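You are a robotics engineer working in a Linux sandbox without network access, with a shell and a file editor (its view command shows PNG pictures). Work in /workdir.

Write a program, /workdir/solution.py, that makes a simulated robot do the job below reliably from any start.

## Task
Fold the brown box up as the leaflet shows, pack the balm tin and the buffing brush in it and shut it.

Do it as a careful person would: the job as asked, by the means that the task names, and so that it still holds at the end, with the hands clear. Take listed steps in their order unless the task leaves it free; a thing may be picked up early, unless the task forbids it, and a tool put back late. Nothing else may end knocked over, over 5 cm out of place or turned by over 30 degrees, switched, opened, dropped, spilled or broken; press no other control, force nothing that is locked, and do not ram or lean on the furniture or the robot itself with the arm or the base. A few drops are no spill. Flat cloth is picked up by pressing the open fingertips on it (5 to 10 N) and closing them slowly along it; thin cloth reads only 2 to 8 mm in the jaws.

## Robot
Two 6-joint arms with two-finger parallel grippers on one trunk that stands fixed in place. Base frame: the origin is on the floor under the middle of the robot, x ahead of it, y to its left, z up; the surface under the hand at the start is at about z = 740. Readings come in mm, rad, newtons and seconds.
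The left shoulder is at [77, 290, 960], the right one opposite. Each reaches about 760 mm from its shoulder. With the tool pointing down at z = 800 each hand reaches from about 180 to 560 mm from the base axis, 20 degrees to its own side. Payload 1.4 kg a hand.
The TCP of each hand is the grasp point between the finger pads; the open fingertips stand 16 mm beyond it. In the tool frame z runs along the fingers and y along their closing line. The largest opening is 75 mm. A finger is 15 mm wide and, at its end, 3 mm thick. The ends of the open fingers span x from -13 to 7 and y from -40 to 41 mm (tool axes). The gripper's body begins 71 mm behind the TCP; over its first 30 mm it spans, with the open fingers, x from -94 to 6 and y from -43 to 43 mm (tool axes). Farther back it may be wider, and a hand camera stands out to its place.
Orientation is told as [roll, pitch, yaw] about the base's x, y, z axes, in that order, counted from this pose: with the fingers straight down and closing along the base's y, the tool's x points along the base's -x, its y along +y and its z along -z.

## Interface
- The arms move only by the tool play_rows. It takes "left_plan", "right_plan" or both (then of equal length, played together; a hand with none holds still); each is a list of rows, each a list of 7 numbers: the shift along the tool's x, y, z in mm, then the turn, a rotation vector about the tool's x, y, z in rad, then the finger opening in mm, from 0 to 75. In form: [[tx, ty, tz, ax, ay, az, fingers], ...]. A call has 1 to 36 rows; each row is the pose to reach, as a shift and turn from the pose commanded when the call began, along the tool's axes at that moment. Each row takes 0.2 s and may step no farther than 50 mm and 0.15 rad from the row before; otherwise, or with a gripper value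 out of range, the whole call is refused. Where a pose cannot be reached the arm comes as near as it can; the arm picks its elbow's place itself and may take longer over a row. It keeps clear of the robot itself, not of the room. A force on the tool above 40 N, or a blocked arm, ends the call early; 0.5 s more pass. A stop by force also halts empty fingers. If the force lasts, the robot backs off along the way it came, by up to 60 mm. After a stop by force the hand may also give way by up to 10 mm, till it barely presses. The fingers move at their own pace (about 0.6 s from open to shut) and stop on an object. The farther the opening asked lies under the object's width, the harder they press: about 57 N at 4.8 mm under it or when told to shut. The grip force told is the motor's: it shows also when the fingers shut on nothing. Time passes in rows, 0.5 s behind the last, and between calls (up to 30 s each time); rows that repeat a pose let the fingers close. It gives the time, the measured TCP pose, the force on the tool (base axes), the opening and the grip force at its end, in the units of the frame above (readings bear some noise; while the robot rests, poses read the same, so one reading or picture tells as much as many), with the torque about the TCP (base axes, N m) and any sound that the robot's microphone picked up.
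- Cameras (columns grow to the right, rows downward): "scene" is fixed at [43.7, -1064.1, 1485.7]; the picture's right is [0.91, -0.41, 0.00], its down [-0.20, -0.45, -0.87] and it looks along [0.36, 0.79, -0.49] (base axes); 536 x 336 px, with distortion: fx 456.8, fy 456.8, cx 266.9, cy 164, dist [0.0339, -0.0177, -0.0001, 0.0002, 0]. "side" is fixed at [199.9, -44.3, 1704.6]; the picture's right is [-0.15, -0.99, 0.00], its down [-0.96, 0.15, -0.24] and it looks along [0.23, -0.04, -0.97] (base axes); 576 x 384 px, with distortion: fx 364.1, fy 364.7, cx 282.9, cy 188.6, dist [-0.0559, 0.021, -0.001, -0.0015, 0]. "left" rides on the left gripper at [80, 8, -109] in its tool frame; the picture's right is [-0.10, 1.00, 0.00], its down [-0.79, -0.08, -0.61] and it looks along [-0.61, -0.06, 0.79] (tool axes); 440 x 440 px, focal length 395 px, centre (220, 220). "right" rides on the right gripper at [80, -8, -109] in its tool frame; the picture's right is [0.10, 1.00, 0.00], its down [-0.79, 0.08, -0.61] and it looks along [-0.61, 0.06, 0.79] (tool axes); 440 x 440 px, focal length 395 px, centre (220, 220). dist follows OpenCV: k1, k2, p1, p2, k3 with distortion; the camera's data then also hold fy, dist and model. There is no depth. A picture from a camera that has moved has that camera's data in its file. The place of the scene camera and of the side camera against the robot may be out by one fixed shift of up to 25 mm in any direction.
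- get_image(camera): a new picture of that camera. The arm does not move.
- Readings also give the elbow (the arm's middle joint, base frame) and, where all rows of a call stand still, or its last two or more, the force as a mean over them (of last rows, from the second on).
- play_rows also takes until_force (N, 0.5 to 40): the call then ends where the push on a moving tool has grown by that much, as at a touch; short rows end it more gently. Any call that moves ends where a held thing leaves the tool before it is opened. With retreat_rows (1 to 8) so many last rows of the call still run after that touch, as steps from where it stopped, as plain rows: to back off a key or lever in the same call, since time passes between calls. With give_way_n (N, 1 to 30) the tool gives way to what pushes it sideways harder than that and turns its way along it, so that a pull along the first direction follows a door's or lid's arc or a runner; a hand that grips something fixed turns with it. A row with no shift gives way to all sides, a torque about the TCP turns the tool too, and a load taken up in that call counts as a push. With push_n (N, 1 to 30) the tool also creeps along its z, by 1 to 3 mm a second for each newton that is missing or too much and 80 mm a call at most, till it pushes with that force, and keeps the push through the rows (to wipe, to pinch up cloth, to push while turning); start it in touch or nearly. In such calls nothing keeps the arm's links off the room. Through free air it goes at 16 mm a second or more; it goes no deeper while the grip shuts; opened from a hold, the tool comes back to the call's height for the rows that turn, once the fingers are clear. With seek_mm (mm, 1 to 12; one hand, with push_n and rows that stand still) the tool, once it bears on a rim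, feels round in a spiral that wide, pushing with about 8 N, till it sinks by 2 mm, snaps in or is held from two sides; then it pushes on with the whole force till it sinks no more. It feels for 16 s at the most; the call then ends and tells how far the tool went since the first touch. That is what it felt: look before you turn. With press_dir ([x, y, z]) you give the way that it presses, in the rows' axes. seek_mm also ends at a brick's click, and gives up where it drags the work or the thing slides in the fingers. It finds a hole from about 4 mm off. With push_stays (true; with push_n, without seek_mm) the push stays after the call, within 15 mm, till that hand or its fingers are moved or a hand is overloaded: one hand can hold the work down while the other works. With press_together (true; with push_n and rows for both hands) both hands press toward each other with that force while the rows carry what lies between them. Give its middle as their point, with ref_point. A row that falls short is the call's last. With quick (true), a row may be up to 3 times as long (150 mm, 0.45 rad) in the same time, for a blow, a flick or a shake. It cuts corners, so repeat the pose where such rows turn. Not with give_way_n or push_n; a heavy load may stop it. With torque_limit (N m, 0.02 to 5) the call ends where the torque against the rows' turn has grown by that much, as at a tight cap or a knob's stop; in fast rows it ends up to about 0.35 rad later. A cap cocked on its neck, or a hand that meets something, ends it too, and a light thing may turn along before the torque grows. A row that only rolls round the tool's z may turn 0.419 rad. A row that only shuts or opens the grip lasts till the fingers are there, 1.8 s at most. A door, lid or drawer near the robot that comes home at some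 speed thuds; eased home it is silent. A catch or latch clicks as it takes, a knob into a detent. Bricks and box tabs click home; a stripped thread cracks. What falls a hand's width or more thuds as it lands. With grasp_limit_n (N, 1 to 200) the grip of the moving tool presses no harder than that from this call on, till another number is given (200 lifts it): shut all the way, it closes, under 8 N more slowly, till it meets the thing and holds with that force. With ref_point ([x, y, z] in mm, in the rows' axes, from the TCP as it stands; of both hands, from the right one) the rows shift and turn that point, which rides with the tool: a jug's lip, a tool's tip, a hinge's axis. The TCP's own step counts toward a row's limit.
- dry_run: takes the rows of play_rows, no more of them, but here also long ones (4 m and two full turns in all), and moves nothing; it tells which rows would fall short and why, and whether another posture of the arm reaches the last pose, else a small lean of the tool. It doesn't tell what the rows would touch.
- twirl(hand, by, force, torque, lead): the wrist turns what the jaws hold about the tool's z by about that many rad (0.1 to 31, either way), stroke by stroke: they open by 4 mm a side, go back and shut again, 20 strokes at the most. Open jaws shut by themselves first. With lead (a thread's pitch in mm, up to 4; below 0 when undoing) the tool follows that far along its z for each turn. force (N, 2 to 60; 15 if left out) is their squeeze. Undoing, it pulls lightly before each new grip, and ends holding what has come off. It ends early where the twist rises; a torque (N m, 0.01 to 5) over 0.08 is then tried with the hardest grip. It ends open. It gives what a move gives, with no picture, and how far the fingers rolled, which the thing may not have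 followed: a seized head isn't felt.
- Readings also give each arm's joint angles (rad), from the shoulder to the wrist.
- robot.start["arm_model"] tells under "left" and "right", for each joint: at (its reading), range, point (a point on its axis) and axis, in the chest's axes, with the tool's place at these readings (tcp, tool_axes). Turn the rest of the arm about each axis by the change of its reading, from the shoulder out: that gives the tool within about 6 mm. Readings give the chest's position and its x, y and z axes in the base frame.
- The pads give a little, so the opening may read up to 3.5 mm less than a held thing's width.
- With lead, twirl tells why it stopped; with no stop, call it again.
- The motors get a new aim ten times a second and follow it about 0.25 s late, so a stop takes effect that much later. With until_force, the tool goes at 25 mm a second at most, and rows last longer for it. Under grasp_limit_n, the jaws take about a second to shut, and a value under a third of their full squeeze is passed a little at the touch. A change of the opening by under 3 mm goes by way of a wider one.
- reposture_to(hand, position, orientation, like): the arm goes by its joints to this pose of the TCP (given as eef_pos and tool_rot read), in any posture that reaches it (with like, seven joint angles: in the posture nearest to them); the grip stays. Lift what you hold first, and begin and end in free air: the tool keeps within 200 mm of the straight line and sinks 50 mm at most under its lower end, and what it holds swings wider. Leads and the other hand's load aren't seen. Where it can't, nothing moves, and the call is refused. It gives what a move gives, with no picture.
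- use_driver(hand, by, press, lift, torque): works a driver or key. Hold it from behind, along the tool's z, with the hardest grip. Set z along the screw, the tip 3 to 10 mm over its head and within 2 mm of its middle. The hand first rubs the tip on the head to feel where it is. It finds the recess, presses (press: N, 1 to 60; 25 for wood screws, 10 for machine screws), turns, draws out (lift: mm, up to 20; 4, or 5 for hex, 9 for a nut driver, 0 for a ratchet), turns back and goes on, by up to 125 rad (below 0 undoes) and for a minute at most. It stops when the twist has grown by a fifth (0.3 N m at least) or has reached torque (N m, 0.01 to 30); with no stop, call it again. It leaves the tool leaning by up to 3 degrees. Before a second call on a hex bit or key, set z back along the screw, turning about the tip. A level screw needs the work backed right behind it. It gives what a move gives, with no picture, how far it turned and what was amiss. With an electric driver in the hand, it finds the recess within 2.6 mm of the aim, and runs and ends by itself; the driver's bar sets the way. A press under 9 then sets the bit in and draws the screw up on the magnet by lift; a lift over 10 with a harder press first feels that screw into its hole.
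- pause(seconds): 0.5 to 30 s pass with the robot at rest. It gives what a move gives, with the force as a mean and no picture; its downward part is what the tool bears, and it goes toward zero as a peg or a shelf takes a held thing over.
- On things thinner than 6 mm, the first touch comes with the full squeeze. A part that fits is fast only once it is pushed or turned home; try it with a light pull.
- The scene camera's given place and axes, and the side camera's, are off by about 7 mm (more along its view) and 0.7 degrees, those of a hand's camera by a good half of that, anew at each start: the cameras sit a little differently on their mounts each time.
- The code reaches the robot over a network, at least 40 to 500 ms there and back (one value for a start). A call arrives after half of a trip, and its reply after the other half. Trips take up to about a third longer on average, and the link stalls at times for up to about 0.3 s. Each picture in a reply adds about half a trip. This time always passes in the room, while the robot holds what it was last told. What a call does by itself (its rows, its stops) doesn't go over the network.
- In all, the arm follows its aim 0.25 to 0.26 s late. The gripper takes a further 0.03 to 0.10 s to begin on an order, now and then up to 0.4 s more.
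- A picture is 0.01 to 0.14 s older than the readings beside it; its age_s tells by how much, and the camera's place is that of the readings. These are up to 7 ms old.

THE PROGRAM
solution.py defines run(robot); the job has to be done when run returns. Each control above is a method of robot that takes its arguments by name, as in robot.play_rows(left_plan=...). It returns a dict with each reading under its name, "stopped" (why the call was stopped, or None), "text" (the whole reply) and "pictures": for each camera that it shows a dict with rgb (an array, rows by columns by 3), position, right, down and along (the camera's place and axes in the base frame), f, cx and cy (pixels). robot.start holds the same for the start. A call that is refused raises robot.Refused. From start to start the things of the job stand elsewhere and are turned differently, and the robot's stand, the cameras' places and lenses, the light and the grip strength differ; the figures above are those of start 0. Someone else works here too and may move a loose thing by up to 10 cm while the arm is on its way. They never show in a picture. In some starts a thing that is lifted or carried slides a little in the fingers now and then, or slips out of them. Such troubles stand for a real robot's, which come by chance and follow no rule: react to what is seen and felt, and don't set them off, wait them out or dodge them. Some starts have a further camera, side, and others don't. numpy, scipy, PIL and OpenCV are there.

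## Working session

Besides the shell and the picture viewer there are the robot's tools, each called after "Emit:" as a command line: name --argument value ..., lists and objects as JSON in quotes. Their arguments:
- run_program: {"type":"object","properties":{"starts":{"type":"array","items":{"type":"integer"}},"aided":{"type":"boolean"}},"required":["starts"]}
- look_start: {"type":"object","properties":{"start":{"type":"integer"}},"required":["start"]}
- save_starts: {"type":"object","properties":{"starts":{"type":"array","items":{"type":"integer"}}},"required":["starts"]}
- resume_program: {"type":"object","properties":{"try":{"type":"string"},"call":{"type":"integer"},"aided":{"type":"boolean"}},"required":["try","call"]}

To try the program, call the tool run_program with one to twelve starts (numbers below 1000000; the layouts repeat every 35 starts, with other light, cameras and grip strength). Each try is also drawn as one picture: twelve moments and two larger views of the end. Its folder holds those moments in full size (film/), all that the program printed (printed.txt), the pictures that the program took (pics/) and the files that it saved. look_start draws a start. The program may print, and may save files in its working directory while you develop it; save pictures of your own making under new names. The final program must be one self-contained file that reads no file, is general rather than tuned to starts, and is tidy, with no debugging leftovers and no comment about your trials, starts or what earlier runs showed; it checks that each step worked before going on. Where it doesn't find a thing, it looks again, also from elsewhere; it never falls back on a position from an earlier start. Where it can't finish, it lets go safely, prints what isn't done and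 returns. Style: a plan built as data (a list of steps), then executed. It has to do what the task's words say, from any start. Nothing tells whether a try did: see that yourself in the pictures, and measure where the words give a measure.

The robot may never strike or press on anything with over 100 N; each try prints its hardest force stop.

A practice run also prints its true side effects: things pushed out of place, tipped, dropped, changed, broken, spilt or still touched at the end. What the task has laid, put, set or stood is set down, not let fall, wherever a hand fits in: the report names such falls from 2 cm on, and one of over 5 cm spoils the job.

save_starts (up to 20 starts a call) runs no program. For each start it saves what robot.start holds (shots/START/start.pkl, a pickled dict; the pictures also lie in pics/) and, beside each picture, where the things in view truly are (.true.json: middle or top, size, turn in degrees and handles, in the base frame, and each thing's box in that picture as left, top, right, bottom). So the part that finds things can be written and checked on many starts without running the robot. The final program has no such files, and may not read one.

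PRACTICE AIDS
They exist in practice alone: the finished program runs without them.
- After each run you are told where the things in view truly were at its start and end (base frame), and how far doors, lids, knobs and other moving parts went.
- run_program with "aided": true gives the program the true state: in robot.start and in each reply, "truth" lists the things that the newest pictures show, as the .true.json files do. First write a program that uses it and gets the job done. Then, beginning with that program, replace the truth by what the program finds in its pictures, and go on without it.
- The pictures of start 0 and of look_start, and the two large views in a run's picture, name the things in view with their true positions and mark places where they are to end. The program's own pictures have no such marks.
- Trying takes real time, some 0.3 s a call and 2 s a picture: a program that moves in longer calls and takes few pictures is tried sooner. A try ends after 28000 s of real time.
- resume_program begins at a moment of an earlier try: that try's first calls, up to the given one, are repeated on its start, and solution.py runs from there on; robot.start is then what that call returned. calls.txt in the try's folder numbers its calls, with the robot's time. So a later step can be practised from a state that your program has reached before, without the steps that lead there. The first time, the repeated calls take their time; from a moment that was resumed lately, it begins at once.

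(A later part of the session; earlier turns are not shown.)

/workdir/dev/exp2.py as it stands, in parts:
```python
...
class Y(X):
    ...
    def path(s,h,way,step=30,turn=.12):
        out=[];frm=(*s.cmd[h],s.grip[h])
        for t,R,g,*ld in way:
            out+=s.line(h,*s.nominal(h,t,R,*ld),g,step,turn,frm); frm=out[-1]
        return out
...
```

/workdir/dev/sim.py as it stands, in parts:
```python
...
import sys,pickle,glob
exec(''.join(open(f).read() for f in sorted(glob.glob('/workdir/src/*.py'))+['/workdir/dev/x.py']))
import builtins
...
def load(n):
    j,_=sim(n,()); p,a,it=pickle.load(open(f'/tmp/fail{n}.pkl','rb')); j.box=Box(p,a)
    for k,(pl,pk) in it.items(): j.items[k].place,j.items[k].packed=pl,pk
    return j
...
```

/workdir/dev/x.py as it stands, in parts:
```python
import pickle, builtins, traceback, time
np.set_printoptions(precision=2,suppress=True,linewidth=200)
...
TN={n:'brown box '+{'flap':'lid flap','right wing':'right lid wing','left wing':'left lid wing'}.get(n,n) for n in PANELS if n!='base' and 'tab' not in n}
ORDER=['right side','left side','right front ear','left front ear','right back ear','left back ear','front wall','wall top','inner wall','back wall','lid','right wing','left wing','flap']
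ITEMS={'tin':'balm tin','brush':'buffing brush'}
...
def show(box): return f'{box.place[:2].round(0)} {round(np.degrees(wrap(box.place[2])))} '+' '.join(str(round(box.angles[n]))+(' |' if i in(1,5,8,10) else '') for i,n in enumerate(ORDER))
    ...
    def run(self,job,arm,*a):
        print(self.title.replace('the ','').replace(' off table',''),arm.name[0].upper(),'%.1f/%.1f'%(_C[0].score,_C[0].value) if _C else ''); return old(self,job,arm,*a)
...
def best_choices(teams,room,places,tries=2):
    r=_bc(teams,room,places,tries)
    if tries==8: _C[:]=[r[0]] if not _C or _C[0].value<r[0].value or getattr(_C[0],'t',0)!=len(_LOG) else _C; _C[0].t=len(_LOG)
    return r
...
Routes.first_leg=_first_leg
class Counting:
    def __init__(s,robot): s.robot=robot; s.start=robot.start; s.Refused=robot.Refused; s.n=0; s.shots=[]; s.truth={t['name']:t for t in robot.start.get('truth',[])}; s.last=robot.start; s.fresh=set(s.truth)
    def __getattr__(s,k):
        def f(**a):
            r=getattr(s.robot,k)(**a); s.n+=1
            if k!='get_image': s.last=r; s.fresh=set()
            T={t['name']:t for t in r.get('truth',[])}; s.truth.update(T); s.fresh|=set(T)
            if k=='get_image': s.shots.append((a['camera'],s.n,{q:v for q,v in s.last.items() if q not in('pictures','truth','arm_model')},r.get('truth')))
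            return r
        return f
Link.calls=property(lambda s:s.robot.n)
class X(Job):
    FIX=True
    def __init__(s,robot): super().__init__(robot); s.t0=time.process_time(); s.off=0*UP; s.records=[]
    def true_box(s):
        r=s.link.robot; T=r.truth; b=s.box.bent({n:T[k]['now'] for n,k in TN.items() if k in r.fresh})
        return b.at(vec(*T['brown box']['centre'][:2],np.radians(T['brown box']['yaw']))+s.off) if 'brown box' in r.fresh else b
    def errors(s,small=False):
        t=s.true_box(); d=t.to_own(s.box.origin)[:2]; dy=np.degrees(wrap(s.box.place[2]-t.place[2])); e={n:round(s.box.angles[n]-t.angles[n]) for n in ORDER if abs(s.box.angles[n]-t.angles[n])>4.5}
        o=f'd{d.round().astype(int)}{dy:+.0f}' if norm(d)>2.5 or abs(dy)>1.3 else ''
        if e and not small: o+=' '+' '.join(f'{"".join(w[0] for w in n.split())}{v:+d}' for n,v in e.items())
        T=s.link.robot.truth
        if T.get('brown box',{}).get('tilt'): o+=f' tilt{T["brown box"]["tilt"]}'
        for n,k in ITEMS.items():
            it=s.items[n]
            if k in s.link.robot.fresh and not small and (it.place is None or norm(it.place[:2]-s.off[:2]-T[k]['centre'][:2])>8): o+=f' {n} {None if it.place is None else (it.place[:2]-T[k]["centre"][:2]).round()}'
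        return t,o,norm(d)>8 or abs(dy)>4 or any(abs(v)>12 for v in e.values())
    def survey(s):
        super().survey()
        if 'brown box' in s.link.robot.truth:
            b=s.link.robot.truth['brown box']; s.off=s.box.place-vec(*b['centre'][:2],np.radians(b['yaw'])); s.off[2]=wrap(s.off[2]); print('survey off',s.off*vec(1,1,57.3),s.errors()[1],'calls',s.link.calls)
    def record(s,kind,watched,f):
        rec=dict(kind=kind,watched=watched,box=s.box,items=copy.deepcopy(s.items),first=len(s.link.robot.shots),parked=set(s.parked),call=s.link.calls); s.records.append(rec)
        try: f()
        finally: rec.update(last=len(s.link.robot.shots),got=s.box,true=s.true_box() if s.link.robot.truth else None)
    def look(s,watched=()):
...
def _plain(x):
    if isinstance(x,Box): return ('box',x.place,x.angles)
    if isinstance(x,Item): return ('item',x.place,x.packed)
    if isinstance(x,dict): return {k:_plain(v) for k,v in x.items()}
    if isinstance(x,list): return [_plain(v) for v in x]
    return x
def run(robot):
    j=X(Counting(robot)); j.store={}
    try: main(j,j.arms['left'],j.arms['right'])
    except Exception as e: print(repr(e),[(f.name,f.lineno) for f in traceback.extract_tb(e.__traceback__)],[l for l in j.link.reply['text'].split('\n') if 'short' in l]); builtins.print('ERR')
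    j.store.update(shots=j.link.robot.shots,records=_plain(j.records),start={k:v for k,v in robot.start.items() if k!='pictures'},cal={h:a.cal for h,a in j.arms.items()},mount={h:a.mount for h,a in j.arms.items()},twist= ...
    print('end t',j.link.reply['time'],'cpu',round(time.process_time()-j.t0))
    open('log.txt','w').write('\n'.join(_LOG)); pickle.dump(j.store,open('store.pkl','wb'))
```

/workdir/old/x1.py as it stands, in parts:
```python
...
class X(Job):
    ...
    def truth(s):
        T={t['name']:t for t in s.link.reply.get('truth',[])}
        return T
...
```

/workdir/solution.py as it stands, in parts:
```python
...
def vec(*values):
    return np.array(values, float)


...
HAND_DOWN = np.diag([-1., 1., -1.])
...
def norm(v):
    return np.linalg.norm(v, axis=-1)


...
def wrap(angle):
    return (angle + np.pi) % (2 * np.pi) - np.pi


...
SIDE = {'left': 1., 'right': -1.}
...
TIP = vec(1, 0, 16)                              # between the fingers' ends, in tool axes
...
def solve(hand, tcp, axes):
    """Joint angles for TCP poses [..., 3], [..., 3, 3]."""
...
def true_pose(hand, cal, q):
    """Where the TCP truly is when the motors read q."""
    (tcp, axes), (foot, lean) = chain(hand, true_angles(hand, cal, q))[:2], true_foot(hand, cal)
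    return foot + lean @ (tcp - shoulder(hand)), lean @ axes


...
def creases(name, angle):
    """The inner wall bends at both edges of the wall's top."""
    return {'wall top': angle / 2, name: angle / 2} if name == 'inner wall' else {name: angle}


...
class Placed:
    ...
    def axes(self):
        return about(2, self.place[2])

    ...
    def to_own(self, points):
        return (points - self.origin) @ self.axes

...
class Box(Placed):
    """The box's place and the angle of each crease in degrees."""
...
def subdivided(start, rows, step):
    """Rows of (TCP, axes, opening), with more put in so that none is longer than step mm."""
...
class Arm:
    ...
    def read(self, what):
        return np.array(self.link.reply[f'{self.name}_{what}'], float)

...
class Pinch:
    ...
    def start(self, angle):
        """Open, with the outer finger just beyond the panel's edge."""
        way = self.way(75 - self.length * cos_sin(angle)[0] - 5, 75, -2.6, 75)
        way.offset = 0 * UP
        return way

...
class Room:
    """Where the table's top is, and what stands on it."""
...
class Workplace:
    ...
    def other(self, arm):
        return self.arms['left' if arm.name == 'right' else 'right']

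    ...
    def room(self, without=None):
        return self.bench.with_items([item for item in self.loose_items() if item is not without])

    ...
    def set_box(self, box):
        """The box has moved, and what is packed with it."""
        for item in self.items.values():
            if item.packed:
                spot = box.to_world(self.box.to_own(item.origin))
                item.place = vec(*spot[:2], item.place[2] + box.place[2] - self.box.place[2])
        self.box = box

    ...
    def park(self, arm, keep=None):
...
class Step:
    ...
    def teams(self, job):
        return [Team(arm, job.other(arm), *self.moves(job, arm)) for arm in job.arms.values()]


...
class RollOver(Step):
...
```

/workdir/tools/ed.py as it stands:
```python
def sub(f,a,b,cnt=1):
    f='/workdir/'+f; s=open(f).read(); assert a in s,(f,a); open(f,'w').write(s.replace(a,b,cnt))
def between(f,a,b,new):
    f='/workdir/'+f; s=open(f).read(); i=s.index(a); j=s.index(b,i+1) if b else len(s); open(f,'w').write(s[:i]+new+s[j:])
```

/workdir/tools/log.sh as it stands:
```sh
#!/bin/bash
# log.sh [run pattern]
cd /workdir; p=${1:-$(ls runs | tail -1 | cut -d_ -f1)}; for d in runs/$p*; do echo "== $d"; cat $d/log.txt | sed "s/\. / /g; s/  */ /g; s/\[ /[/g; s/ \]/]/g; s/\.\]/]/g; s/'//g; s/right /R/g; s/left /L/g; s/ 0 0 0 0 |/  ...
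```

```bash
cd /workdir && cat src/h_vision.py
```

```text
# ---------------------------------------------------------------- pictures

BENCH_COLOUR = vec(.67, 1, .94)


def colour_balanced(rgb):
    green = rgb[(rgb[..., 0] < .84 * rgb[..., 1]) & (rgb[..., 1] > 50)]
    if len(green) < 3000:
        return rgb
    return rgb * np.float32(BENCH_COLOUR / np.median(green / green[:, 1:2], 0))


class View:
    """A picture without distortion, the place of its camera, and the colour of each pixel."""

    def __init__(self, camera, picture):
        self.camera = camera
        self.position, self.axes = camera_pose(picture)
        self.focal, self.centre = vec(picture['f'], picture.get('fy', picture['f'])), vec(picture['cx'], picture['cy'])
        lens = np.c_[np.diag([*self.focal, 0])[:, :2], [*self.centre, 1]]
        rgb = cv2.undistort(np.float32(picture['rgb']), lens, vec(*picture.get('dist', [0] * 5)))
        self.seen = cv2.erode(np.uint8(rgb.sum(-1) > 0), np.ones((3, 3)))
        r, g, b = np.moveaxis(colour_balanced(cv2.GaussianBlur(rgb, (0, 0), .7) + 1), 2, 0)
        self.warmth = r - .555 * (g + b)            # zero half way between card and bench
        self.green = (r < .85 * g) & (b < 1.15 * g) & (g > 22)
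        self.red = (r > 1.5 * g) & (b > .64 * g) & (r > 50)
        self.tan = (r > 1.3 * b) & (r > 1.04 * g) & (r > 65) & ~self.red
        self.pale = (r > 105) & (r < 1.3 * b) & (r > .95 * g)
        self.brightness = rgb.max(-1)
        self.evidence = self.q = None

    def posed(self, position, axes):
        view = copy.copy(self)
        view.position, view.axes = position, axes
        return view

    def nudged(self, twist):
        """With the camera shifted (mm) and turned (mrad)."""
        return self.posed(self.position + twist[:3], turn(twist[3:6] / 1000) @ self.axes)

    def depth(self, points):
        return np.maximum((points - self.position) @ self.axes[:, 2], 1.)

    def project(self, points):
        own = (points - self.position) @ self.axes
        return own[..., :2] / np.maximum(own[..., 2:], 1.) * self.focal + self.centre

    def scale(self, points):
        """Pixels per mm."""
        return self.focal[0] / self.depth(points)

    def at(self, image, pixels):
        return ndimage.map_coordinates(np.float32(image), np.moveaxis(pixels, -1, 0)[::-1], order=1)

    def onto_table(self, rays):
        return self.position + rays * (TABLE - self.position[2]) / np.minimum(rays[..., 2:], -1e-3)

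    def on_table(self):
        """Where each pixel's ray meets the table's plane."""
        rays = (grid(*map(np.arange, self.seen.shape))[..., ::-1] - self.centre) / self.focal
        return self.onto_table(np.dstack([rays, np.ones(self.seen.shape)]) @ self.axes.T)

    def drawn(self, solids):
        """A mask of convex solids, each given by its corners."""
        mask = np.zeros(self.seen.shape, np.uint8)
        for corners in solids:
            if self.depth(corners).min() > 15:
                cv2.fillConvexPoly(mask, cv2.convexHull(np.int32(self.project(corners) * 16)), 1, shift=4)
        return mask

    def hide(self, centres, radii):
        """Marks as unseen what lies behind these balls."""
        for pixel, radius, scale, depth in zip(self.project(centres), radii, self.scale(centres), self.depth(centres)):
            if depth > radius + 8:
                cv2.circle(self.seen, np.int32(pixel).tolist(), int(radius * scale) + 2, 0, -1)

    def weigh(self, room=None, items=()):
        """Finds which pixels speak for card (1) and against it (-1): floor, leaflet and items say nothing."""
        if room:
            points = self.on_table()
            bench = (room.on_top(points) > 6) & (look_up(room.from_tall, points) > 5)
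        else:
            green = np.argwhere(cv2.erode(np.uint8(self.green), np.ones((7, 7))))[:, ::-1]
            bench = np.zeros(self.seen.shape, np.uint8)
            if len(green):
                cv2.fillConvexPoly(bench, cv2.convexHull(np.int32(green)), 1)
        free = 1 - self.drawn(item.to_world(item.cloud() * 1.2) for item in items)
        self.evidence = (np.float32(self.tan) * bench * free - self.green) * self.seen
        return self


# ---------------------------------------------------------------- finding the box in pictures

def panel_corners(box):
    """The corners of both faces of each panel, in the world."""
    folds = box.folds()
    return [box.to_world(np.vstack([panel.outline + UP * CARD / 2, panel.outline - UP * CARD / 2]) @ folds[name][0].T
                         + folds[name][1]) for name, panel in PANELS.items()]


def rim_samples():
    """Points along the rims of both faces of the flat panels: panel's number, point, and the rim's direction."""
    rows = []
    for number, panel in enumerate(PANELS.values()):
        for a, b in zip(panel.outline, np.roll(panel.outline, -1, 0)):
            for t, face in itertools.product(np.linspace(2.5, norm(b - a) - 2.5, int(norm(b - a) / 5)), (-1, 1)):
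                rows.append([number, *(a + t * unit(b - a) + face * CARD / 2 * UP), *unit(b - a)])
    rows = np.array(rows)
    return rows[:, 0].astype(int), rows[:, 1:4], rows[:, 4:]


RIM_PANELS, RIM_POINTS, RIM_DIRECTIONS = rim_samples()


def rim(box, step=0.):
    folds = box.folds()
    rotations, shifts = (np.array([folds[name][k] for name in PANELS])[RIM_PANELS] for k in (0, 1))
    return box.to_world(apply(rotations, RIM_POINTS + step * RIM_DIRECTIONS) + shifts)


def silhouette(view, box):
    """The numbers of the rim's samples that lie on the box's outline in a view, with their outward normals."""
    points = rim(box)
    pixels = view.project(points)
    normals = unit((view.project(rim(box, 1.)) - pixels)[:, ::-1] * (1, -1) + 1e-9)
    numbers = np.flatnonzero((view.at(view.seen, pixels) > .99) & (view.depth(points) > 40))
    numbers, normals = np.tile(numbers, 2), np.vstack([normals[numbers], -normals[numbers]])
    for corners in panel_corners(box):
        hull = cv2.convexHull(np.float32(view.project(corners)))[:, 0]
        free = ~inside(hull, pixels[numbers] + .1 * normals) & ~inside(hull, pixels[numbers] + 4 * normals)
        numbers, normals = numbers[free], normals[free]
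    return numbers, normals


def find_edges(view, pixels, normals, reach):
    """How far along each normal card gives way to bench; NaN where it doesn't within reach."""
    steps = np.arange(-int(reach) - 3, int(reach) + 3.1, .5)
    lines = pixels[:, None] + steps[:, None] * normals[:, None]
    warmth, seen = view.at(view.warmth, lines), view.at(view.seen, lines) > .99
    card, green = (view.at(mask, lines) > .5 for mask in (view.tan, view.green))
    before, after = warmth[:, 5:-6], warmth[:, 6:-5]
    edge = ((before > 0) & (after <= 0) & (card[:, :-11] | card[:, 3:-8]) & green[:, 11:]
            & seen[:, :-11] & seen[:, 11:])
    offsets = np.where(edge, steps[5:-6] + .5 * before / np.maximum(before - after, 1e-6), np.inf)
    offsets = offsets[np.arange(len(pixels)), abs(offsets).argmin(1)]
    return np.where(abs(offsets) <= reach, offsets, np.nan)


class Fit:
    """Fits the box's place, some of its creases and the cameras' poses to the edges of card against bench."""

    def __init__(self, views, box, place_spread, angle_spreads, view_spreads):
        self.given_views, self.given_box, self.names = views, box, list(angle_spreads)
        self.spreads = np.r_[place_spread, list(angle_spreads.values()),
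                             np.ravel([[shift] * 3 + [spin] * 3 + [.4] for shift, spin in view_spreads])]
        self.x = np.zeros(len(self.spreads))
        self.own = 3 + len(self.names)
        self.information = None

    def box(self, x=None):
        x = self.x if x is None else x
        box = self.given_box.at(self.given_box.place + x[:3] * vec(1, 1, np.pi / 180))
        return box.bent({name: box.angles[name] + change for name, change in zip(self.names, x[3:])})

    def twist(self, k, x=None):
        """A camera's shift and turn, and by how many pixels the card looks too wide to it."""
        return (self.x if x is None else x)[self.own + 7 * k:][:7]

    def view(self, k):
        return self.given_views[k].nudged(self.twist(k))

    def edges(self, k):
        """The outline in one view: the samples' numbers, points and normals, by how many mm they move along these
        for each unknown, and how precisely that can be seen."""
        view, box = self.view(k), self.box()
        numbers, normals = silhouette(view, box)
        points = rim(box)[numbers]
        pixels, scale = view.project(points), view.scale(points)
        rates = np.zeros((len(numbers), len(self.x)))
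        for column in [*range(self.own), *range(self.own + 7 * k, self.own + 7 * k + 6)]:
            x = self.x + .1 * (np.arange(len(self.x)) == column)
            moved = self.given_views[k].nudged(self.twist(k, x)).project(
                rim(self.box(x))[numbers] if column < self.own else points)
            rates[:, column] = ((moved - pixels) * normals).sum(1) / .1
        rates[:, self.own + 7 * k + 6] = 1
        return numbers, points, normals, rates / scale[:, None], np.hypot(.3 / scale, .35)

    def equations(self, k, reach, without):
        """For one view: each edge's offset in mm, how it changes with each unknown, and its spread."""
        view = self.view(k)
        numbers, points, normals, rates, spreads = self.edges(k)
        offsets = find_edges(view, view.project(points), normals,
                             max(reach * view.scale(self.box().origin).clip(.2, 2.5), 2))
        wanted = np.array([not hangs_on(name, without) for name in PANELS])[RIM_PANELS[numbers]]
        found = np.isfinite(offsets) & wanted
        return ((offsets - self.twist(k)[6]) / view.scale(points))[found], rates[found], spreads[found]

    def doubts(self):
        """The spread that is left of each unknown."""
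        return np.sqrt(np.diag(np.linalg.inv(self.information + np.diag(self.spreads ** -2.))))

    def expect(self, room):
        """Reckons with what a single view would show of the edges that have the bench behind them."""
        _, points, _, rates, spreads = self.edges(0)
        behind = self.view(0).onto_table(points - self.view(0).position)
        shown = (room.on_top(behind) > 10) & (look_up(room.from_low, behind) > 10)
        self.information = (rates.T * shown / spreads ** 2 / 6) @ rates
        return self

    def run(self, reaches, without=()):
        """Looks for the edges within ever shorter reaches, in mm."""
        for reach in reaches:
            offsets, rates, spreads = (np.concatenate(part) for part in zip(
                *(self.equations(k, reach, without) for k in range(len(self.given_views)))))
            step = 0 * self.x
            for tolerance in np.array([2, 1, .5, .3, .3]) * reach:
                errors = (offsets - rates @ step) / np.maximum(tolerance, 1.5 * spreads)
                weights = 1 / (1 + errors ** 2) ** 2 / spreads ** 2 / 6
                self.information = (rates.T * weights) @ rates
                step = np.linalg.solve(self.information + np.diag(self.spreads ** -2.),
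                                       rates.T @ (weights * offsets) - self.x / self.spreads ** 2)
            self.x = self.x + step
        return self

    def merit(self):
        good, bad = self.agreement
        return good - 2 * bad

    def convincing(self, share):
        good, bad = self.agreement
        return good > 25 and bad < share * good

    def agreement(self):
        """How many of the outline's samples lie on an edge, and how many are belied by the pictures."""
        box, good, bad = self.box(), 0, 0
        for k in range(len(self.given_views)):
            view = self.view(k)
            numbers, normals = silhouette(view, box)
            pixels, near = view.project(rim(box)[numbers]), 1 + 2 * view.scale(box.origin).clip(.2, 2.5)
            on_edge = np.isfinite(find_edges(view, pixels, normals, near))
            within, beyond = (view.at(view.evidence, pixels + side * (near + 1) * normals) for side in (-1, 1))
            good, bad = good + on_edge.sum(), bad + (~on_edge & ((within < -.5) | (beyond > .5))).sum()
        return good, bad


def places_around(place, distance, degrees, stride):
    steps = np.arange(-distance, distance + 1, stride)
    return place + grid(steps, steps, np.radians(np.arange(-degrees, degrees + 1, stride * .4))).reshape(-1, 3)


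def overlaps(views, box, places):
    """How well the box at each of these places covers card and keeps off the bench's green."""
    cloud = box.cloud()
    cloud = cloud[np.random.default_rng(0).permutation(len(cloud))[:70 if len(places) > 20000 else 200]]
    return np.concatenate([sum(view.at(view.evidence, view.project(on_places(part, cloud))).mean(1) for view in views)
                           for part in np.array_split(places, len(places) // 4000 + 1)])


def best_place(views, box, distance, degrees, stride):
    """The best place near the box's, and its overlap."""
    place = box.place
    for extent in ((distance, degrees, stride), (stride, stride * .4, stride / 3)):
        places = places_around(place, *extent)
        scores = overlaps(views, box, places) - 1e-4 * norm((places - box.place) * vec(1, 1, 150))
        place = places[np.argmax(scores)]
    return box.at(place), scores.max()


def likely_places(views, box, count):
    """The best few places on the whole table, each well apart from the others."""
    places = grid(np.arange(220, 760, 20.), np.arange(-640, 640, 20.), [0.]).reshape(-1, 3)
    middle = box.cloud().mean(0, keepdims=True)
    cover = sum(view.at(cv2.blur(view.evidence, (15, 15)), view.project(on_places(places, middle)))[:, 0]
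                for view in views)
    places = (places[cover > -.4, None] + np.outer(np.radians(np.arange(0, 360, 8)), UP)).reshape(-1, 3)
    if not len(places):
        return []
    scores, boxes = overlaps(views, box, places), []
    for _ in range(count):
        best = places[np.argmax(scores)]
        boxes.append(box.at(best))
        scores[(norm((places - best)[:, :2]) < 80) & (abs(wrap(places[:, 2] - best[2])) < .6)] = -np.inf
    return boxes


def covered(views, box):
    """The area in mm² of card that the box covers in the views, less that of bench."""
    corners = panel_corners(box)
    return sum(float((view.evidence * view.drawn(corners)).sum()) / view.scale(box.origin) ** 2 for view in views)


def scan_creases(views, box, names, least_gain):
    """Tries each crease at every angle, and takes another angle where it fits the pictures that much better."""
    for name in names:
        angles = np.arange(0, 126, 5.)
        gains = np.array([covered(views, box.bent({name: angle})) for angle in angles]) - covered(views, box)
        gains -= least_gain * (1 + abs(angles - box.angles[name]) / 60)
        if gains.max() > 0:
            box = box.bent({name: angles[np.argmax(gains)]})
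    return box


# ---------------------------------------------------------------- finding the bench and the items

def from_above(views, images, cells, height):
    """For each view, an image of it as seen from above on a level plane."""
    points = np.dstack([cells, np.full(cells.shape[:2], TABLE + height)])
    return np.array([view.at(image, view.project(points)) for view, image in zip(views, images)])


def largest_part(mask):
    labels, count = ndimage.label(mask)
    return labels == np.argmax(np.bincount(labels[mask], minlength=2)[1:]) + 1 if count else mask


def map_room(views, things):
    """The bench is what is green; what no view sees as green stands on it. The things are left out."""
    green = (from_above(views, [view.green * view.seen for view in views], CELLS, 0) > .7).any(0)
    loose = cKDTree(np.vstack(things)[:, :2]).query(CELLS, distance_upper_bound=40)[0] < 30
    bench = largest_part(ndimage.binary_opening(green | loose)) & ndimage.binary_opening(green, np.ones((2, 2)))
    if bench.sum() < 100:
        raise Trouble('the bench is not in view')
    top = inside(cv2.convexHull(np.float32(CELLS[bench]))[:, 0], CELLS, 1.)
    low = ndimage.binary_opening(top & ~green & ~loose, np.ones((2, 2)))
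    pale = (from_above(views, [view.pale * view.seen for view in views], CELLS, 0) > .5).any(0)
    tall = ndimage.binary_opening(ndimage.binary_closing(pale & low, iterations=3), np.ones((7, 7)))
    return Room(top, low, ndimage.binary_dilation(tall, iterations=4, mask=low | tall))


def item_pixels(view, item, box, scale):
    """Which pixels have the item's colour, and which show something else; dark ones say nothing."""
    if item.round:
        lid = cv2.morphologyEx(np.uint8(view.red), cv2.MORPH_CLOSE, np.ones((2 * int(5 * scale) + 1,) * 2)) > 0
        return lid, (view.green | view.tan) & ~lid
    card = cv2.dilate(view.drawn(panel_corners(box)), np.ones((5, 5))) > 0
    return view.tan & ~card, view.green | view.red


def find_item(views, item, box, room, near=None, within=190.):
    """The place where the item's coloured part fits the pictures best, and how well from 0 to 1."""
    size = 2.5
    low, high = (vec(170, -700), vec(830, 700)) if near is None else (near[:2] - within - 70, near[:2] + within + 70)
    cells = grid(*(np.arange(a, b, size) for a, b in zip(low, high)))
    votes, weights = 0, 0
    for view in views:
        scale = view.scale(vec(*(low + high) / 2, TABLE)).clip(.2, 1.5)
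        own, other = (np.array([from_above([view], [pixels * view.seen], cells, item.size[2] - depth)[0]
                                for depth in (2, 10)]) for pixels in item_pixels(view, item, box, scale))
        votes += scale * (own.min(0) - other.max(0))
        weights += scale * (own.min(0) + other.max(0))
    match = np.float32(votes / np.maximum(weights, .2))
    allowed = (room.on_top(cells) > 0) & (look_up(room.from_tall, cells) > 0)
    if near is not None:
        allowed &= norm(cells - near[:2]) < within
    offsets = grid(*[np.arange(-28, 29) * size] * 2)
    best = -1., None
    for yaw in [0.] if item.round else np.radians(np.arange(0, 180, 3)):
        outline = item.outline() @ about(2, yaw).T
        body, ring = inside(outline, offsets), inside(outline, offsets, 14) & ~inside(outline, offsets)
        template = cv2.GaussianBlur(np.float32(body / body.sum() - ring / ring.sum()), (0, 0), 1.2)
        scores = np.where(allowed, cv2.filter2D(match, -1, template, borderType=cv2.BORDER_CONSTANT), -1)
        scores /= 2 * template[body].sum()
        if scores.max() > best[0]:
            best = scores.max(), vec(*cells.reshape(-1, 2)[np.argmax(scores)], yaw)
    return best[1], best[0]


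def bare_bench(views, item):
    """Whether a view shows only the bench's green where the item was."""
    middle = item.to_world(item.outline() / 2 + item.size[2] * .7 * UP)
    return any(view.at(view.green * view.seen, view.project(middle)).mean() > .8 for view in views)


# ---------------------------------------------------------------- calibrating the arms on the flat blank

FINGER_CORNERS = np.array([[6.5, -39, 15.5], [6.5, 39, 15.5]])    # of the open fingers, on the camera's side
POSE_NOISE = np.diag([.6] * 3 + [2.] * 3) ** 2                    # what no calibration explains, in mm and mrad


def find_finger_corner(view, pixel):
    """The end of the dark finger that points up to near this pixel, if it stands out against its background."""
    left, top = np.int32(pixel) - 20
    window = cv2.resize(view.brightness[top:top + 46, left:left + 40], None, fx=4, fy=4)
    light, dark = np.median(window[:16]), np.percentile(window[-24:], 8)
    finger = ndimage.label(window < (light + dark) / 2)[0]
    finger = finger == np.argmax(np.bincount(finger[-1], minlength=2)[1:]) + 1
    widths = np.r_[finger.sum(1), [0] * 40]
    end = np.argmax(widths >= 8)
    if light - dark < 45 or end < 8 or not 14 < widths[end + 10] < 48 or not 24 < widths[end + 36] < 84:
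        return np.full(2, np.nan)
    return vec(left + (np.flatnonzero(finger[end + 8]).mean() + .5) / 4 - .5, top + end / 4 - .5)


class Sighting:
    """Where a hand's camera was, if the blank lies as given, and the weights of that shift and turn."""

    def __init__(self, view, box, reaches):
        fit = Fit([view], box, [1e-3] * 3, {}, [(15, 40)]).run(reaches)
        self.view, self.box = fit.view(0), box
        spread = np.linalg.inv(fit.information + np.diag(fit.spreads ** -2.))[3:9, 3:9] + POSE_NOISE
        self.weights = np.linalg.cholesky(np.linalg.inv(spread)).T

    def errors(self, box, position, axes):
        """Of a camera pose, with the blank at another place."""
        position, axes = self.box.to_world(box.to_own(position)), self.box.axes @ box.axes.T @ axes
        return self.weights @ np.r_[position - self.view.position, 1000 * turn_vector(axes @ self.view.axes.T)]


def calibrate(arms, sightings, box):
    """Sets the calibration of both arms, and returns the blank at the place that goes with it."""
    fingers = []
    for arm in arms.values():
        views = [sighting.view for sighting in sightings if sighting.view.camera == arm.name]
        for corner in FINGER_CORNERS:
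            found = np.array([find_finger_corner(view, view.posed(*arm.mount).project(corner)) for view in views])
            if np.isfinite(found[:, 0]).sum() > 1:
                fingers.append((arm, views[0], corner, np.nanmedian(found, 0)))

    def unknowns(x):
        return (box.at(box.place + x[:3] * vec(1, 1, .005)),
                dict(zip(arms, CAL_MEAN + x[3:].reshape(2, -1) * CAL_SPREAD)))

    def errors(x):
        placed, cals = unknowns(x)
        rows = [x[3:], x[:3] / 30]
        for sighting in sightings:
            name = sighting.view.camera
            rows.append(sighting.errors(placed, *arms[name].true_camera(sighting.view.q, cals[name])))
        rows += [(view.posed(*arm.true_mount(cals[arm.name])).project(corner) - pixel) / .4
                 for arm, view, corner, pixel in fingers]
        return np.concatenate(rows)

    x = np.concatenate([[0, 0, 0]] + [(arm.cal - CAL_MEAN) / CAL_SPREAD for arm in arms.values()])
    for loss in ('soft_l1', 'cauchy'):
        x = least_squares(errors, x, loss=loss, f_scale=2.5, ftol=1e-3).x
    box, cals = unknowns(x)
    for name, arm in arms.items():
        arm.cal = cals[name]
    return box
```

```bash
cd /workdir && tools/log.sh 074; ls runs/074_start3 runs/074_start3/film; ls runs | tail -12
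```

```text
== runs/074_start0
survey off [-0.74 3.26 0.5] calls 55;lift Rside L 1.0/0.8; #1 c69 [448 -92] -149 15 0 | | 
lift Lside L 0.8/0.6; #3 c83 [444 -94] -148 14 18 | | ! rs-5
lift Rside L 1.0/0.8; #5 c97 [445 -92] -148 25 18 | 0 0 0 1 | 
fold Rside L 1.0/0.5; #7 c111 [429 -120] -151 88 18 | -14 0 -14 0 | ! rfe+14 rbe+14 FIXED
slide RRside to [379 -295] -81 goal [379 -295] -81 cost 777 of 1405; #9 c124 [381 -293] -82 87 18 | -14 0 -14 0 | 1 0 0 | ! rfe+14 rbe+14 FIXED
fold Lside R 1.0/0.9; glance #10 d[3 1]-1; #11 c138 [377 -281] -82 87 85 | -13 -5 -14 -5 | ! rfe+13 lfe+5 rbe+14 lbe+5 FIXED
fold Rfront ear R 0.5/0.2; #13 c160 [397 -287] -101 78 79 | 68 -5 -14 -5 | ! rfe+20 lfe+5 rbe+14 lbe+5 FIXED
fold Rfront ear R 0.4/0.3;ValueError("x must be finite, check for nan or inf values") [(run, 2412), (main, 2419), (complete, 1988), (look, 2390), (record, 2387), (<lambda>, 2390), (look, 1826), (park, 1617), (go, 1590), (free_path, 1569), (clearances, 1560), (scipy.spatial._ckdtree.cKDTree.query, 794)] [];end t 412.1 cpu 45;
== runs/074_start3
survey off [-0.3 -0.12 -0.21] calls 55;lift Rside R 1.0/1.0; #1 c69 [424 -88] 144 14 0 | | 
lift Lside R 1.0/0.9; #3 c83 [418 -86] 145 15 14 | 0 0 0 1 | 0 0 0 | 0 1 | 0 0 0 
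fold Rside R 0.9/0.4;W fold the Rside: the fingers missed the Rside.; #5 c94 [426 -100] 142 12 14 | 0 0 0 1 | 0 0 0 | 0 1 | 0 0 0 
lift Rside R 1.0/1.0; #7 c108 [433 -109] 141 19 14 | 0 0 0 1 | 0 0 0 | 0 1 | 0 0 0 
lift Lside R 1.0/0.9; #9 c122 [420 -104] 143 19 20 | | 0 0 0 | 0 1 | 0 1 0 
fold Rside R 1.0/0.5; #11 c136 [406 -74] 146 88 21 | -14 1 -15 0 | 1 0 0 | ! rfe+14 rbe+15 tin [10 -9] FIXED
fold Lside R 0.7/0.2; #13 c150 [438 -78] 147 88 88 | -14 -14 -15 -14 | 1 0 0 | ! rfe+14 lfe+15 rbe+15 lbe+15 tin [-13 -12] FIXED
fold Rfront ear L 1.0/1.0; #15 c171 [438 -79] 147 88 88 | 87 0 -14 -14 | 1 0 0 | ! rbe+14 lbe+14 FIXED
fold Rback ear L 1.0/0.8; #17 c192 [438 -79] 147 88 88 | 87 -14 95 -14 | 1 0 0 | 0 0 | 0 0 1 ! lfe+14 lbe+14 FIXED
slide LRside to [338 -79] -173 goal [338 -79] -173 cost 657 of 2222; #19 c205 [345 -80] -175 86 88 | 87 -14 95 -14 | 1 0 0 | 0 0 | 0 0 1 ! lfe+14 lbe+14 FIXED
fold Lfront ear L 1.0/1.0; #21 c225 [345 -80] -175 86 88 | 87 86 95 -14 | 1 0 0 | 0 0 | 0 0 1 ! lbe+14 FIXED
fold Lback ear R 1.0/0.9; #23 c246 [347 -79] -175 86 88 | 87 86 95 91 | 1 0 0 | 0 0 | 0 0 1 
lift inner wall R 1.0/1.0; #25 c260 [344 -74] -174 86 88 | 87 86 95 91 | 0 11 0 | 0 0 | 0 0 1 
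lift inner wall R 1.0/1.0; #27 c274 [346 -84] -174 86 89 | 87 85 95 91 | 1 11 0 | 0 0 | 0 0 1 
lift inner wall R 1.0/1.0; #29 c288 [350 -105] -174 86 89 | 87 85 95 91 | 1 11 3 | 0 0 | 0 0 1 ! wt-6
roll front wall over L 0.8/0.4;W roll the front wall over: the Larm stopped (stopped in row 24 (Lhand): the force on the tool passed its limit at 44 N (the readings are from after the stop); the commanded pose is now the measured one).; #31 c307 [355 -102] -174 86 89 | 87 85 95 91 | 52 42 8 | 0 0 | 0 0 1 ! wt-5 iw+7
roll front wall over L 1.0/0.8;W roll the front wall over: the Larm stopped (stopped in row 9 (Lhand): the force on the tool passed its limit at 41 N (the readings are from after the stop); the commanded pose is now the measured one).; #33 c325 [359 -97] -173 86 89 | 87 85 95 91 | 52 58 5 | 0 0 | 0 0 1 
roll front wall over L 1.0/0.9;W roll the front wall over: there is no free way for the Lhand.; #34 c329 [359 -98] -173 86 89 | 87 85 95 91 | 51 60 3 | 0 0 | 0 1 2 
roll front wall over L 1.0/0.9;W roll the front wall over: there is no free way for the Lhand.; #35 c333 [359 -98] -173 86 89 | 87 85 95 90 | 51 61 3 | 0 0 | 0 1 2 
roll front wall over L 1.0/0.9;W roll the front wall over: there is no free way for the Lhand.; #36 c337 [359 -98] -173 86 89 | 87 85 95 90 | 51 61 2 | 0 0 | 0 1 2 
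Trouble(it did not manage to roll the front wall over) [(run, 2412), (main, 2419), (complete, 1976)] [];end t 946.0 cpu 83;
== runs/074_start5
survey off [-1.5 -2.2 0.39] calls 55;lift Rside R 1.0/1.0; #1 c69 [413 -132] -149 17 0 | | 
lift Lside R 1.0/1.0; #3 c83 [405 -141] -148 17 15 | | 
slide RRside to [330 -241] -88 goal [330 -241] -88 cost 830 of 1413; #5 c96 [337 -198] -94 24 18 | | ! rs+66 FIXED
fold Rside R 0.9/0.7; glance #6 d[-3 -3]-1; #7 c110 [338 -202] -95 87 16 | | ! rfe+11 rbe+11
fold Lside R 0.9/0.5;W fold the Lside: the Rarm stopped (stopped in row 10 (Rhand): the force on the tool passed its limit at 54 N (the readings are from after the stop); the commanded pose is now the measured one).; #9 c122 [334 -233] -93 88 39 | 0 0 0 1 | ! ls-6 rfe+11 rbe+11
fold Lside R 1.0/0.7; glance #10 d[2 -1]-1;W fold the Lside: the Rarm stopped (stopped in row 12 (Rhand): the force on the tool passed its limit at 43 N (the readings are from after the stop); the commanded pose is now the measured one).; #11 c134 [328 -259] -91 87 58 | | 0 0 0 | 1 0 | 0 1 0 !d[-4 -5]-1 rfe+11 rbe+11
fold Lside R 1.0/1.0; glance #12 d[-4 -3]-1; #13 c148 [333 -252] -90 87 87 | | 0 0 0 | 0 0 | 0 1 0 ! rfe+11 lfe+11 rbe+11 lbe+12
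slide RLside to [383 -252] 0 goal [383 -252] 0 cost 808 of 1528; #15 c160 [384 -254] 0 87 87 | | 1 0 0 | 0 0 | 0 1 0 ! rfe+11 lfe+11 rbe+11 lbe+11
fold Rfront ear R 1.0/1.0; #17 c180 [385 -253] 0 87 87 | 87 0 0 0 | 1 0 0 | 0 0 | 0 1 1 ! lfe+11 rbe+11 lbe+11
fold Lfront ear R 1.0/1.0; #19 c200 [384 -250] 0 87 87 | 87 88 | 0 0 | 0 1 1 ! rbe+11 lbe+11
fold Lback ear R 1.0/0.9; #21 c220 [391 -255] 1 86 88 | 87 88 0 98 | 0 0 0 | 0 0 | 0 0 1 !d[-1 -3]-0 rbe+11
fold Rback ear R 1.0/0.9; #23 c240 [390 -253] 1 87 88 | 87 88 96 98 | 1 0 0 | 0 0 | 0 0 1 !d[-1 -3]-0 rbe+6
lift inner wall R 1.0/1.0; #25 c254 [391 -244] 1 87 88 | 87 88 96 98 | 0 11 3 | 0 0 | 0 0 1 !d[-2 -1]-1 rbe+6
lift inner wall R 1.0/1.0; #27 c268 [391 -233] 1 88 88 | 87 88 96 98 | 1 11 8 | 0 0 | 0 0 1 ! rbe+7 wt-8 iw+8
roll front wall over R 1.0/0.8; glance #28 d[-3 0]-1;W roll the front wall over: the Rarm stopped (stopped in row 15 (Rhand): the force on the tool passed its limit at 42 N (the readings are from after the stop); the commanded pose is now the measured one).; #29 c286 [391 -183] 1 87 87 | 87 87 89 94 | 31 58 3 | 0 0 | 0 0 1 ! rbe+7 wt-22 iw+23 FIXED
roll front wall over R 1.0/0.9; glance #30 d[-3 0]-1;W roll the front wall over: the Rarm stopped (stopped in row 12 (Rhand): the force on the tool passed its limit at 45 N (the readings are from after the stop); the commanded pose is now the measured one).; #31 c304 [391 -142] 0 87 88 | 87 87 89 94 | 31 65 11 | 0 0 | 0 0 1 ! wt+6 iw-7
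roll front wall over R 1.0/0.9; glance #32 d[-3 0]-1;W roll the front wall over: the Rarm stopped (stopped in row 31 (Rhand): the force on the tool passed its limit at 44 N (the readings are from after the stop); the commanded pose is now the measured one).; #33 c321 [387 -104] 0 87 88 | 87 87 89 94 | 43 62 15 | 1 0 | 1 1 1 ! tin [-14 42]
roll front wall over R 1.0/0.9; glance #34 d[-3 -1]-0;W roll the front wall over: the Rarm stopped (stopped in row 31 (Rhand): the force on the tool passed its limit at 45 N (the readings are from after the stop); the commanded pose is now the measured one).; #35 c338 [384 -63] 1 87 88 | 87 87 89 94 | 45 60 18 | 1 0 | 0 1 1 ! tin [-14 42]
roll front wall over R 1.0/0.9;W roll the front wall over: the Rarm stopped (stopped in row 32 (Rhand): the force on the tool passed its limit at 44 N (the readings are from after the stop); the commanded pose is now the measured one).; #37 c355 [382 -24] 1 87 88 | 88 87 89 94 | 46 59 18 | 1 0 | 0 1 1 ! tin [-14 42]
Trouble(it did not manage to roll the front wall over) [(run, 2412), (main, 2419), (complete, 1976)] [];end t 811.2 cpu 93;
runs/074_start3:
calls.txt
film
film.png
log.txt
pics
printed.txt
solution.py
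store.pkl

runs/074_start3/film:
00_0s.png
01_62s.png
02_145s.png
03_217s.png
04_291s.png
05_402s.png
06_541s.png
07_621s.png
08_695s.png
09_767s.png
10_921s.png
11_948s.png
069_start0
070_start0
071_start0
072_start0
072_start20
072_start26
073_start20
073_start26
073_start3
074_start0
074_start3
074_start5
```

View /workdir/runs/074_start3/film.png

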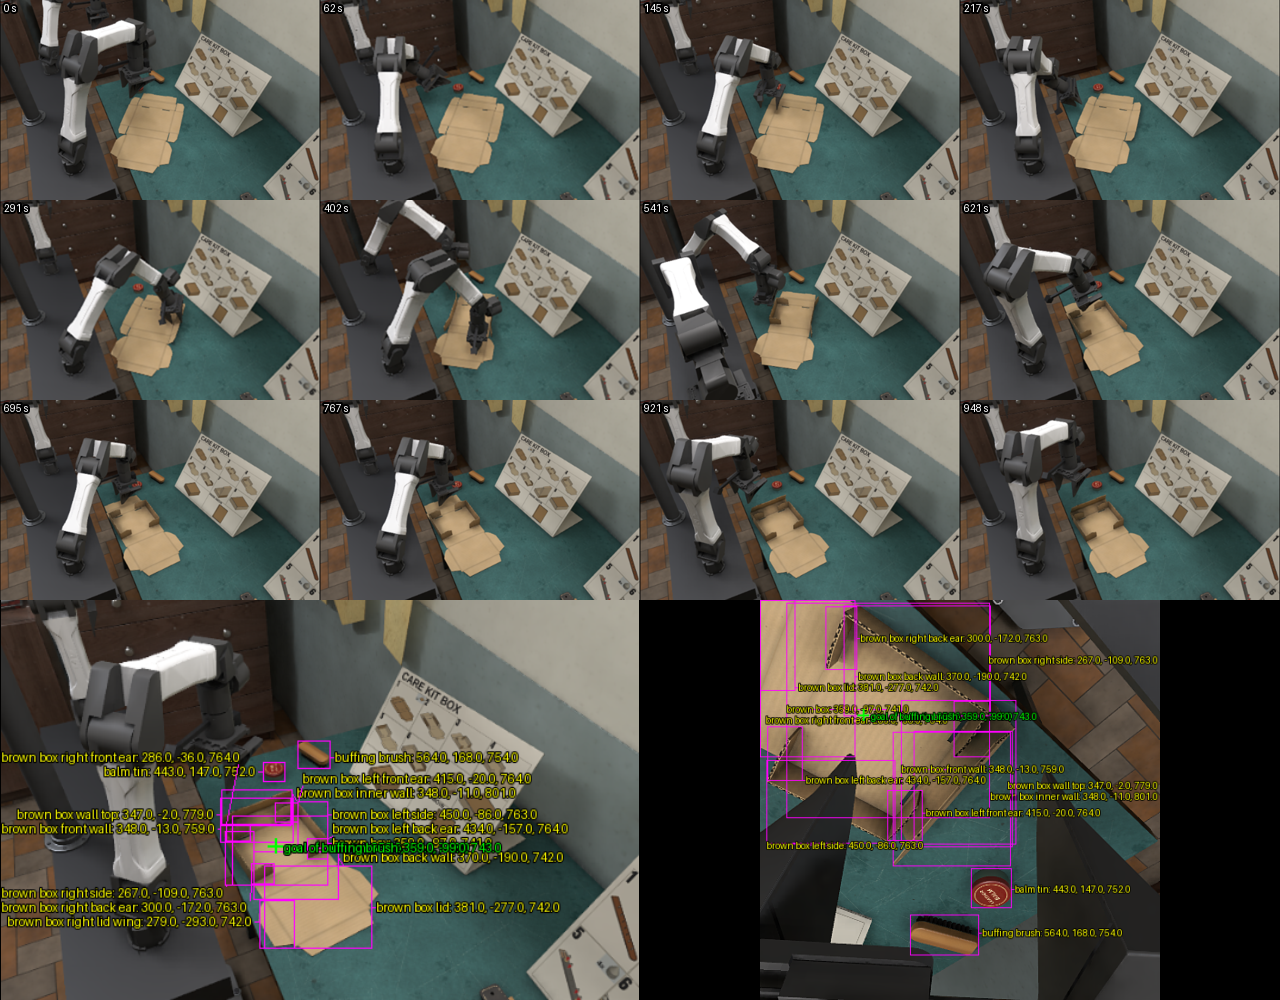

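```bash
cd /workdir && sed -n 285,330p runs/074_start3/calls.txt | cut -c1-260; cat runs/074_start3/printed.txt | head -20; ls runs/074_start3/pics | head -5; ls runs/074_start3/pics | wc -l; df -h /workdir | tail -1
```

```text
285 792.2 s play_rows
286 795.0 s play_rows
287 795.4 s get_image
288 796.3 s get_image
289 804.0 s play_rows
290 809.6 s play_rows
291 814.1 s play_rows
292 816.3 s play_rows
293 817.9 s play_rows
294 820.5 s play_rows
295 821.0 s get_image
296 821.8 s get_image
297 824.4 s play_rows
298 832.6 s play_rows
299 838.3 s play_rows
300 840.0 s play_rows
301 842.3 s play_rows
302 844.1 s play_rows
303 846.3 s play_rows
304 852.4 s play_rows
305 855.7 s play_rows
306 856.2 s get_image
307 857.0 s get_image
308 864.1 s play_rows
309 870.2 s play_rows
310 874.9 s play_rows
311 877.1 s play_rows
312 878.7 s play_rows
313 881.3 s play_rows
314 881.8 s get_image
315 882.6 s get_image
316 885.8 s play_rows
317 888.5 s play_rows
318 891.2 s play_rows
319 893.4 s play_rows
320 895.2 s play_rows
321 897.4 s play_rows
322 903.0 s play_rows
323 906.8 s play_rows
324 907.3 s get_image
325 908.1 s get_image
326 914.5 s play_rows
327 920.0 s play_rows
328 920.5 s get_image
329 921.3 s get_image
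330 927.8 s play_rows
ERR
000_left.json
000_left.png
000_right.json
000_right.png
000_scene.json
208
/dev/vda        252G  2.2G   79G   3% /
```

```bash
cd /workdir && python3 - <<'E'
import sys; sys.path.insert(0,'tools')
from ed import *
between('dev/x.py','class Counting:','Link.calls=','''class Counting:
    def __init__(s,robot): s.robot=robot; s.start=robot.start; s.Refused=robot.Refused; s.n=0; s.shots=[]; s.truth={t['name']:t for t in robot.start.get('truth',[])}; s.last=robot.start; s.fresh=set(s.truth); s.tape=[]; s.job=None
    def __getattr__(s,k):
        def f(**a):
            r=getattr(s.robot,k)(**a); s.n+=1
            if k!='get_image': s.last=r; s.fresh=set()
            T={t['name']:t for t in r.get('truth',[])}; s.truth.update(T); s.fresh|=set(T)
            if k=='get_image': s.shots.append((a['camera'],s.n,{q:v for q,v in s.last.items() if q not in('pictures','truth','arm_model')},r.get('truth')))
            else:
                b=s.truth.get('brown box'); fr=inspect.currentframe().f_back; who=[]
                while fr and len(who)<9: who.append(fr.f_code.co_name); fr=fr.f_back
                s.tape.append(dict(n=s.n,k=k,a={q:(len(v) if 'plan' in q else v) for q,v in a.items()},r={q:v for q,v in r.items() if q not in('pictures','truth','arm_model')},who=[w for w in who if w not in('call','play','follow','main','complete','<module>')],
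                    box=b and (b['centre'],b['yaw'],b.get('tilt',0),{n:s.truth[t]['now'] for n,t in TN.items() if t in s.truth}),items={n:s.truth[t]['centre'] for n,t in ITEMS.items() if t in s.truth},log=len(_LOG)))
            return r
        return f
_play=Arm.play
SPLIT=[0]
def _split_play(s,rows,carrying=False,**o):
    rows=subdivided(s.aim,rows,46.); n=SPLIT[0] or 999
    for i in range(0,len(rows),n):
        try: _play(s,rows[i:i+n],carrying,**o)
        finally:
            if getattr(s.link.robot,'tape',None) and isinstance(s.link.robot.tape,list): s.link.robot.tape[-1]['aim']=rows[i:i+n][-1]
Arm.play=_split_play
RESUME={}
def restore(j):
    k=min(RESUME,key=lambda t:abs(t-j.link.reply['time'])); S=pickle.loads(zlib.decompress(base64.b64decode(RESUME[k]))); j.tag=S['tag']
    for h,a in j.arms.items(): a.cal=S['cal'][h]; a.mount=S['mount'][h]
    j.scene_twist=S['twist']; j.off=S['off']; j.bench=Room(*S['room']); j.mapped=True; j.box=Box(*S['box'][1:]); j.link.clicks=S['clicks']; j.parked=S['parked']
    for n,(_,p,k) in S['items'].items(): j.items[n].place,j.items[n].packed=p,k
    if j.link.robot.truth: j.set_box(j.true_box())
    print('resumed',j.tag,show(j.box))
''')
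sub('dev/x.py','import pickle, builtins, traceback, time','import pickle, builtins, traceback, time, inspect, zlib, base64')
sub('dev/x.py',"finally: rec.update(last=len(s.link.robot.shots),got=s.box,","finally: rec.update(last=len(s.link.robot.shots),got=s.box,after=(s.link.calls,s.link.reply['time'],copy.deepcopy(_plain(s.items)),set(s.parked),s.link.clicks),")
sub('dev/x.py',"j.store.update(shots=","j.store.update(tape=j.link.robot.tape,log=_LOG,shots=")
E
cat > tools/res.py <<'E'
"""res.py try:call ... -> dev/resume.py with the states (the call must be the last of a look)"""
import sys,pickle,zlib,base64
out=[]
for a in sys.argv[1:]:
    t,c=a.split(':'); c=int(c); S=pickle.load(open(f'/workdir/runs/{t}/store.pkl','rb'))
    lines=open(f'/workdir/runs/{t}/calls.txt').read().split('\n'); time=float(lines[c-1].split()[1]); base=len([l for l in lines if l])-max([s[1] for s in S['shots']]+[e['n'] for e in S.get('tape',[])])
    R=[r for r in S['records'] if r['call']+base<c and r['kind']=='look']; r=R[-1]; i=S['records'].index(r) if 0 else [k for k,x in enumerate(S['records']) if x is r][0]
    nxt=S['records'][min(i+1,len(S['records'])-1)]
    items,parked,clicks=r['after'][2:] if 'after' in r else (nxt['items'],r['parked'],0)
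    D={k:S[k] for k in('cal','mount','twist','off','room')}; D.update(tag=a,box=r['got'],items=items,parked=set(),clicks=clicks)
    out.append(f'RESUME[{time}]={base64.b64encode(zlib.compress(pickle.dumps(D),9))!r}\n'); print(a,time,base,r['call'])
open('/workdir/dev/resume.py','w').write(''.join(out))
E
cat > tools/mk.sh <<'E'
#!/bin/bash
cd /workdir; cat src/*.py dev/x.py dev/resume.py dev/$1.py > solution.py; python3 -c "import ast;ast.parse(open('solution.py').read())"
E
cat > dev/tape.py <<'E'
"""tape.py try from to [creases...]: the calls of a run in the box's true axes"""
import sys,glob
exec(''.join(open(f).read() for f in sorted(glob.glob('/workdir/src/*.py'))+['/workdir/dev/x.py']))
print=builtins.print
def rows(t):
    S=pickle.load(open(glob.glob(f'/workdir/runs/{t}*')[0]+'/store.pkl','rb')); out=[]
    for e in S['tape']:
        c,yaw,tilt,ang=e['box'] or ((0,0,0),0,0,{}); b=Box(vec(*c[:2],np.radians(yaw))+S['off'],ang); e['B']=b; e['tilt']=tilt; e['z']=c[2]
        for h in SIDE:
            r=e['r']; q=np.array(r[h+'_joint angles'])[[0,1,3,4,5,6]]; q2=solve(h,np.array(r[h+'_eef_pos']),Rotation.from_euler('xyz',r[h+'_tool_rot']).as_matrix()@HAND_DOWN); q=q2 if np.isfinite(q2).all() else q
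            p,R=true_pose(h,S['cal'][h],q); e[h]=(b.to_own(p+R@TIP),b.axes.T@R,np.array(r[h+'_contact_force'])@b.axes,r[h+'_finger_gap'],q)
            if h+'_plan' in e['a']:
                e['hand']=h
                if 'aim' in e: e['lag']=((np.array(r[h+'_eef_pos'])+Rotation.from_euler('xyz',r[h+'_tool_rot']).as_matrix()@HAND_DOWN@TIP)-(e['aim'][0]+e['aim'][1]@TIP))@b.axes
    return S
I=lambda v:','.join(str(int(round(x))) for x in v)
def dump(S,a,z,names,skip=('swing',)):
    h='right'; P=None; L=None
    for e in S['tape']:
        h=e.get('hand',h)
        if a<=e['n']<=z and e['who'][0] not in skip:
            b=e['B']; tip,R,F,g,q=e[h]; mv=''
            if P is not None and (norm(P.to_own(b.origin))>1.5 or abs(wrap(b.place[2]-P.place[2]))>.02): mv=f' box{I(P.to_own(b.origin)[:2])},{np.degrees(wrap(b.place[2]-P.place[2])):.0f}'
            if mv or P is None: P=b
            if L!=e['log'] and L is not None: print(*[l[:90] for l in S['log'][L:e['log']] if not l.startswith(' ')],sep='|')
            L=e['log']
            print(e['n'],h[0].upper(),e['who'][0][:6],I(tip),'F'+I(F),f'g{g:.0f}',('lag'+I(e['lag'])) if 'lag' in e else '','a'+I([b.angles[n] for n in names])+mv,f'tilt{e["tilt"]}' if e['tilt'] else '','STOP' if e['r']['stopped'] else '','click' if 'click' in e['r']['text'] else '')
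def crease_names(a): return [n for k in a for n in ORDER if ''.join(w[0] for w in n.split())==k]
if __name__=='__main__': dump(rows(sys.argv[1]),int(sys.argv[2]),int(sys.argv[3]),crease_names(sys.argv[4:]))
E
python3 tools/res.py 074_start5:268 074_start3:288
cat > dev/r1.py <<'E'
_ro=RollOver.run
def _run(self,job,arm,ways,holding):
    f=job.follow
    def g(*a,**k):
        SPLIT[0]=4
        try: f(*a,**k)
        finally: SPLIT[0]=0
    job.follow=g
    try: _ro(self,job,arm,ways,holding)
    finally: job.follow=f
RollOver.run=_run
def main(j,L,R):
    restore(j)
    st=RollOver(); c=best_choices(st.teams(j),j.room(),j.box.place[None],8)[0]
    j.park(j.other(c.arm)); st.run(j,c.arm,c.move.how,*(a.how for a in c.aids))
E
tools/mk.sh r1
```

```text
074_start5:268 590.5 0 265
074_start3:288 796.3 0 285
```

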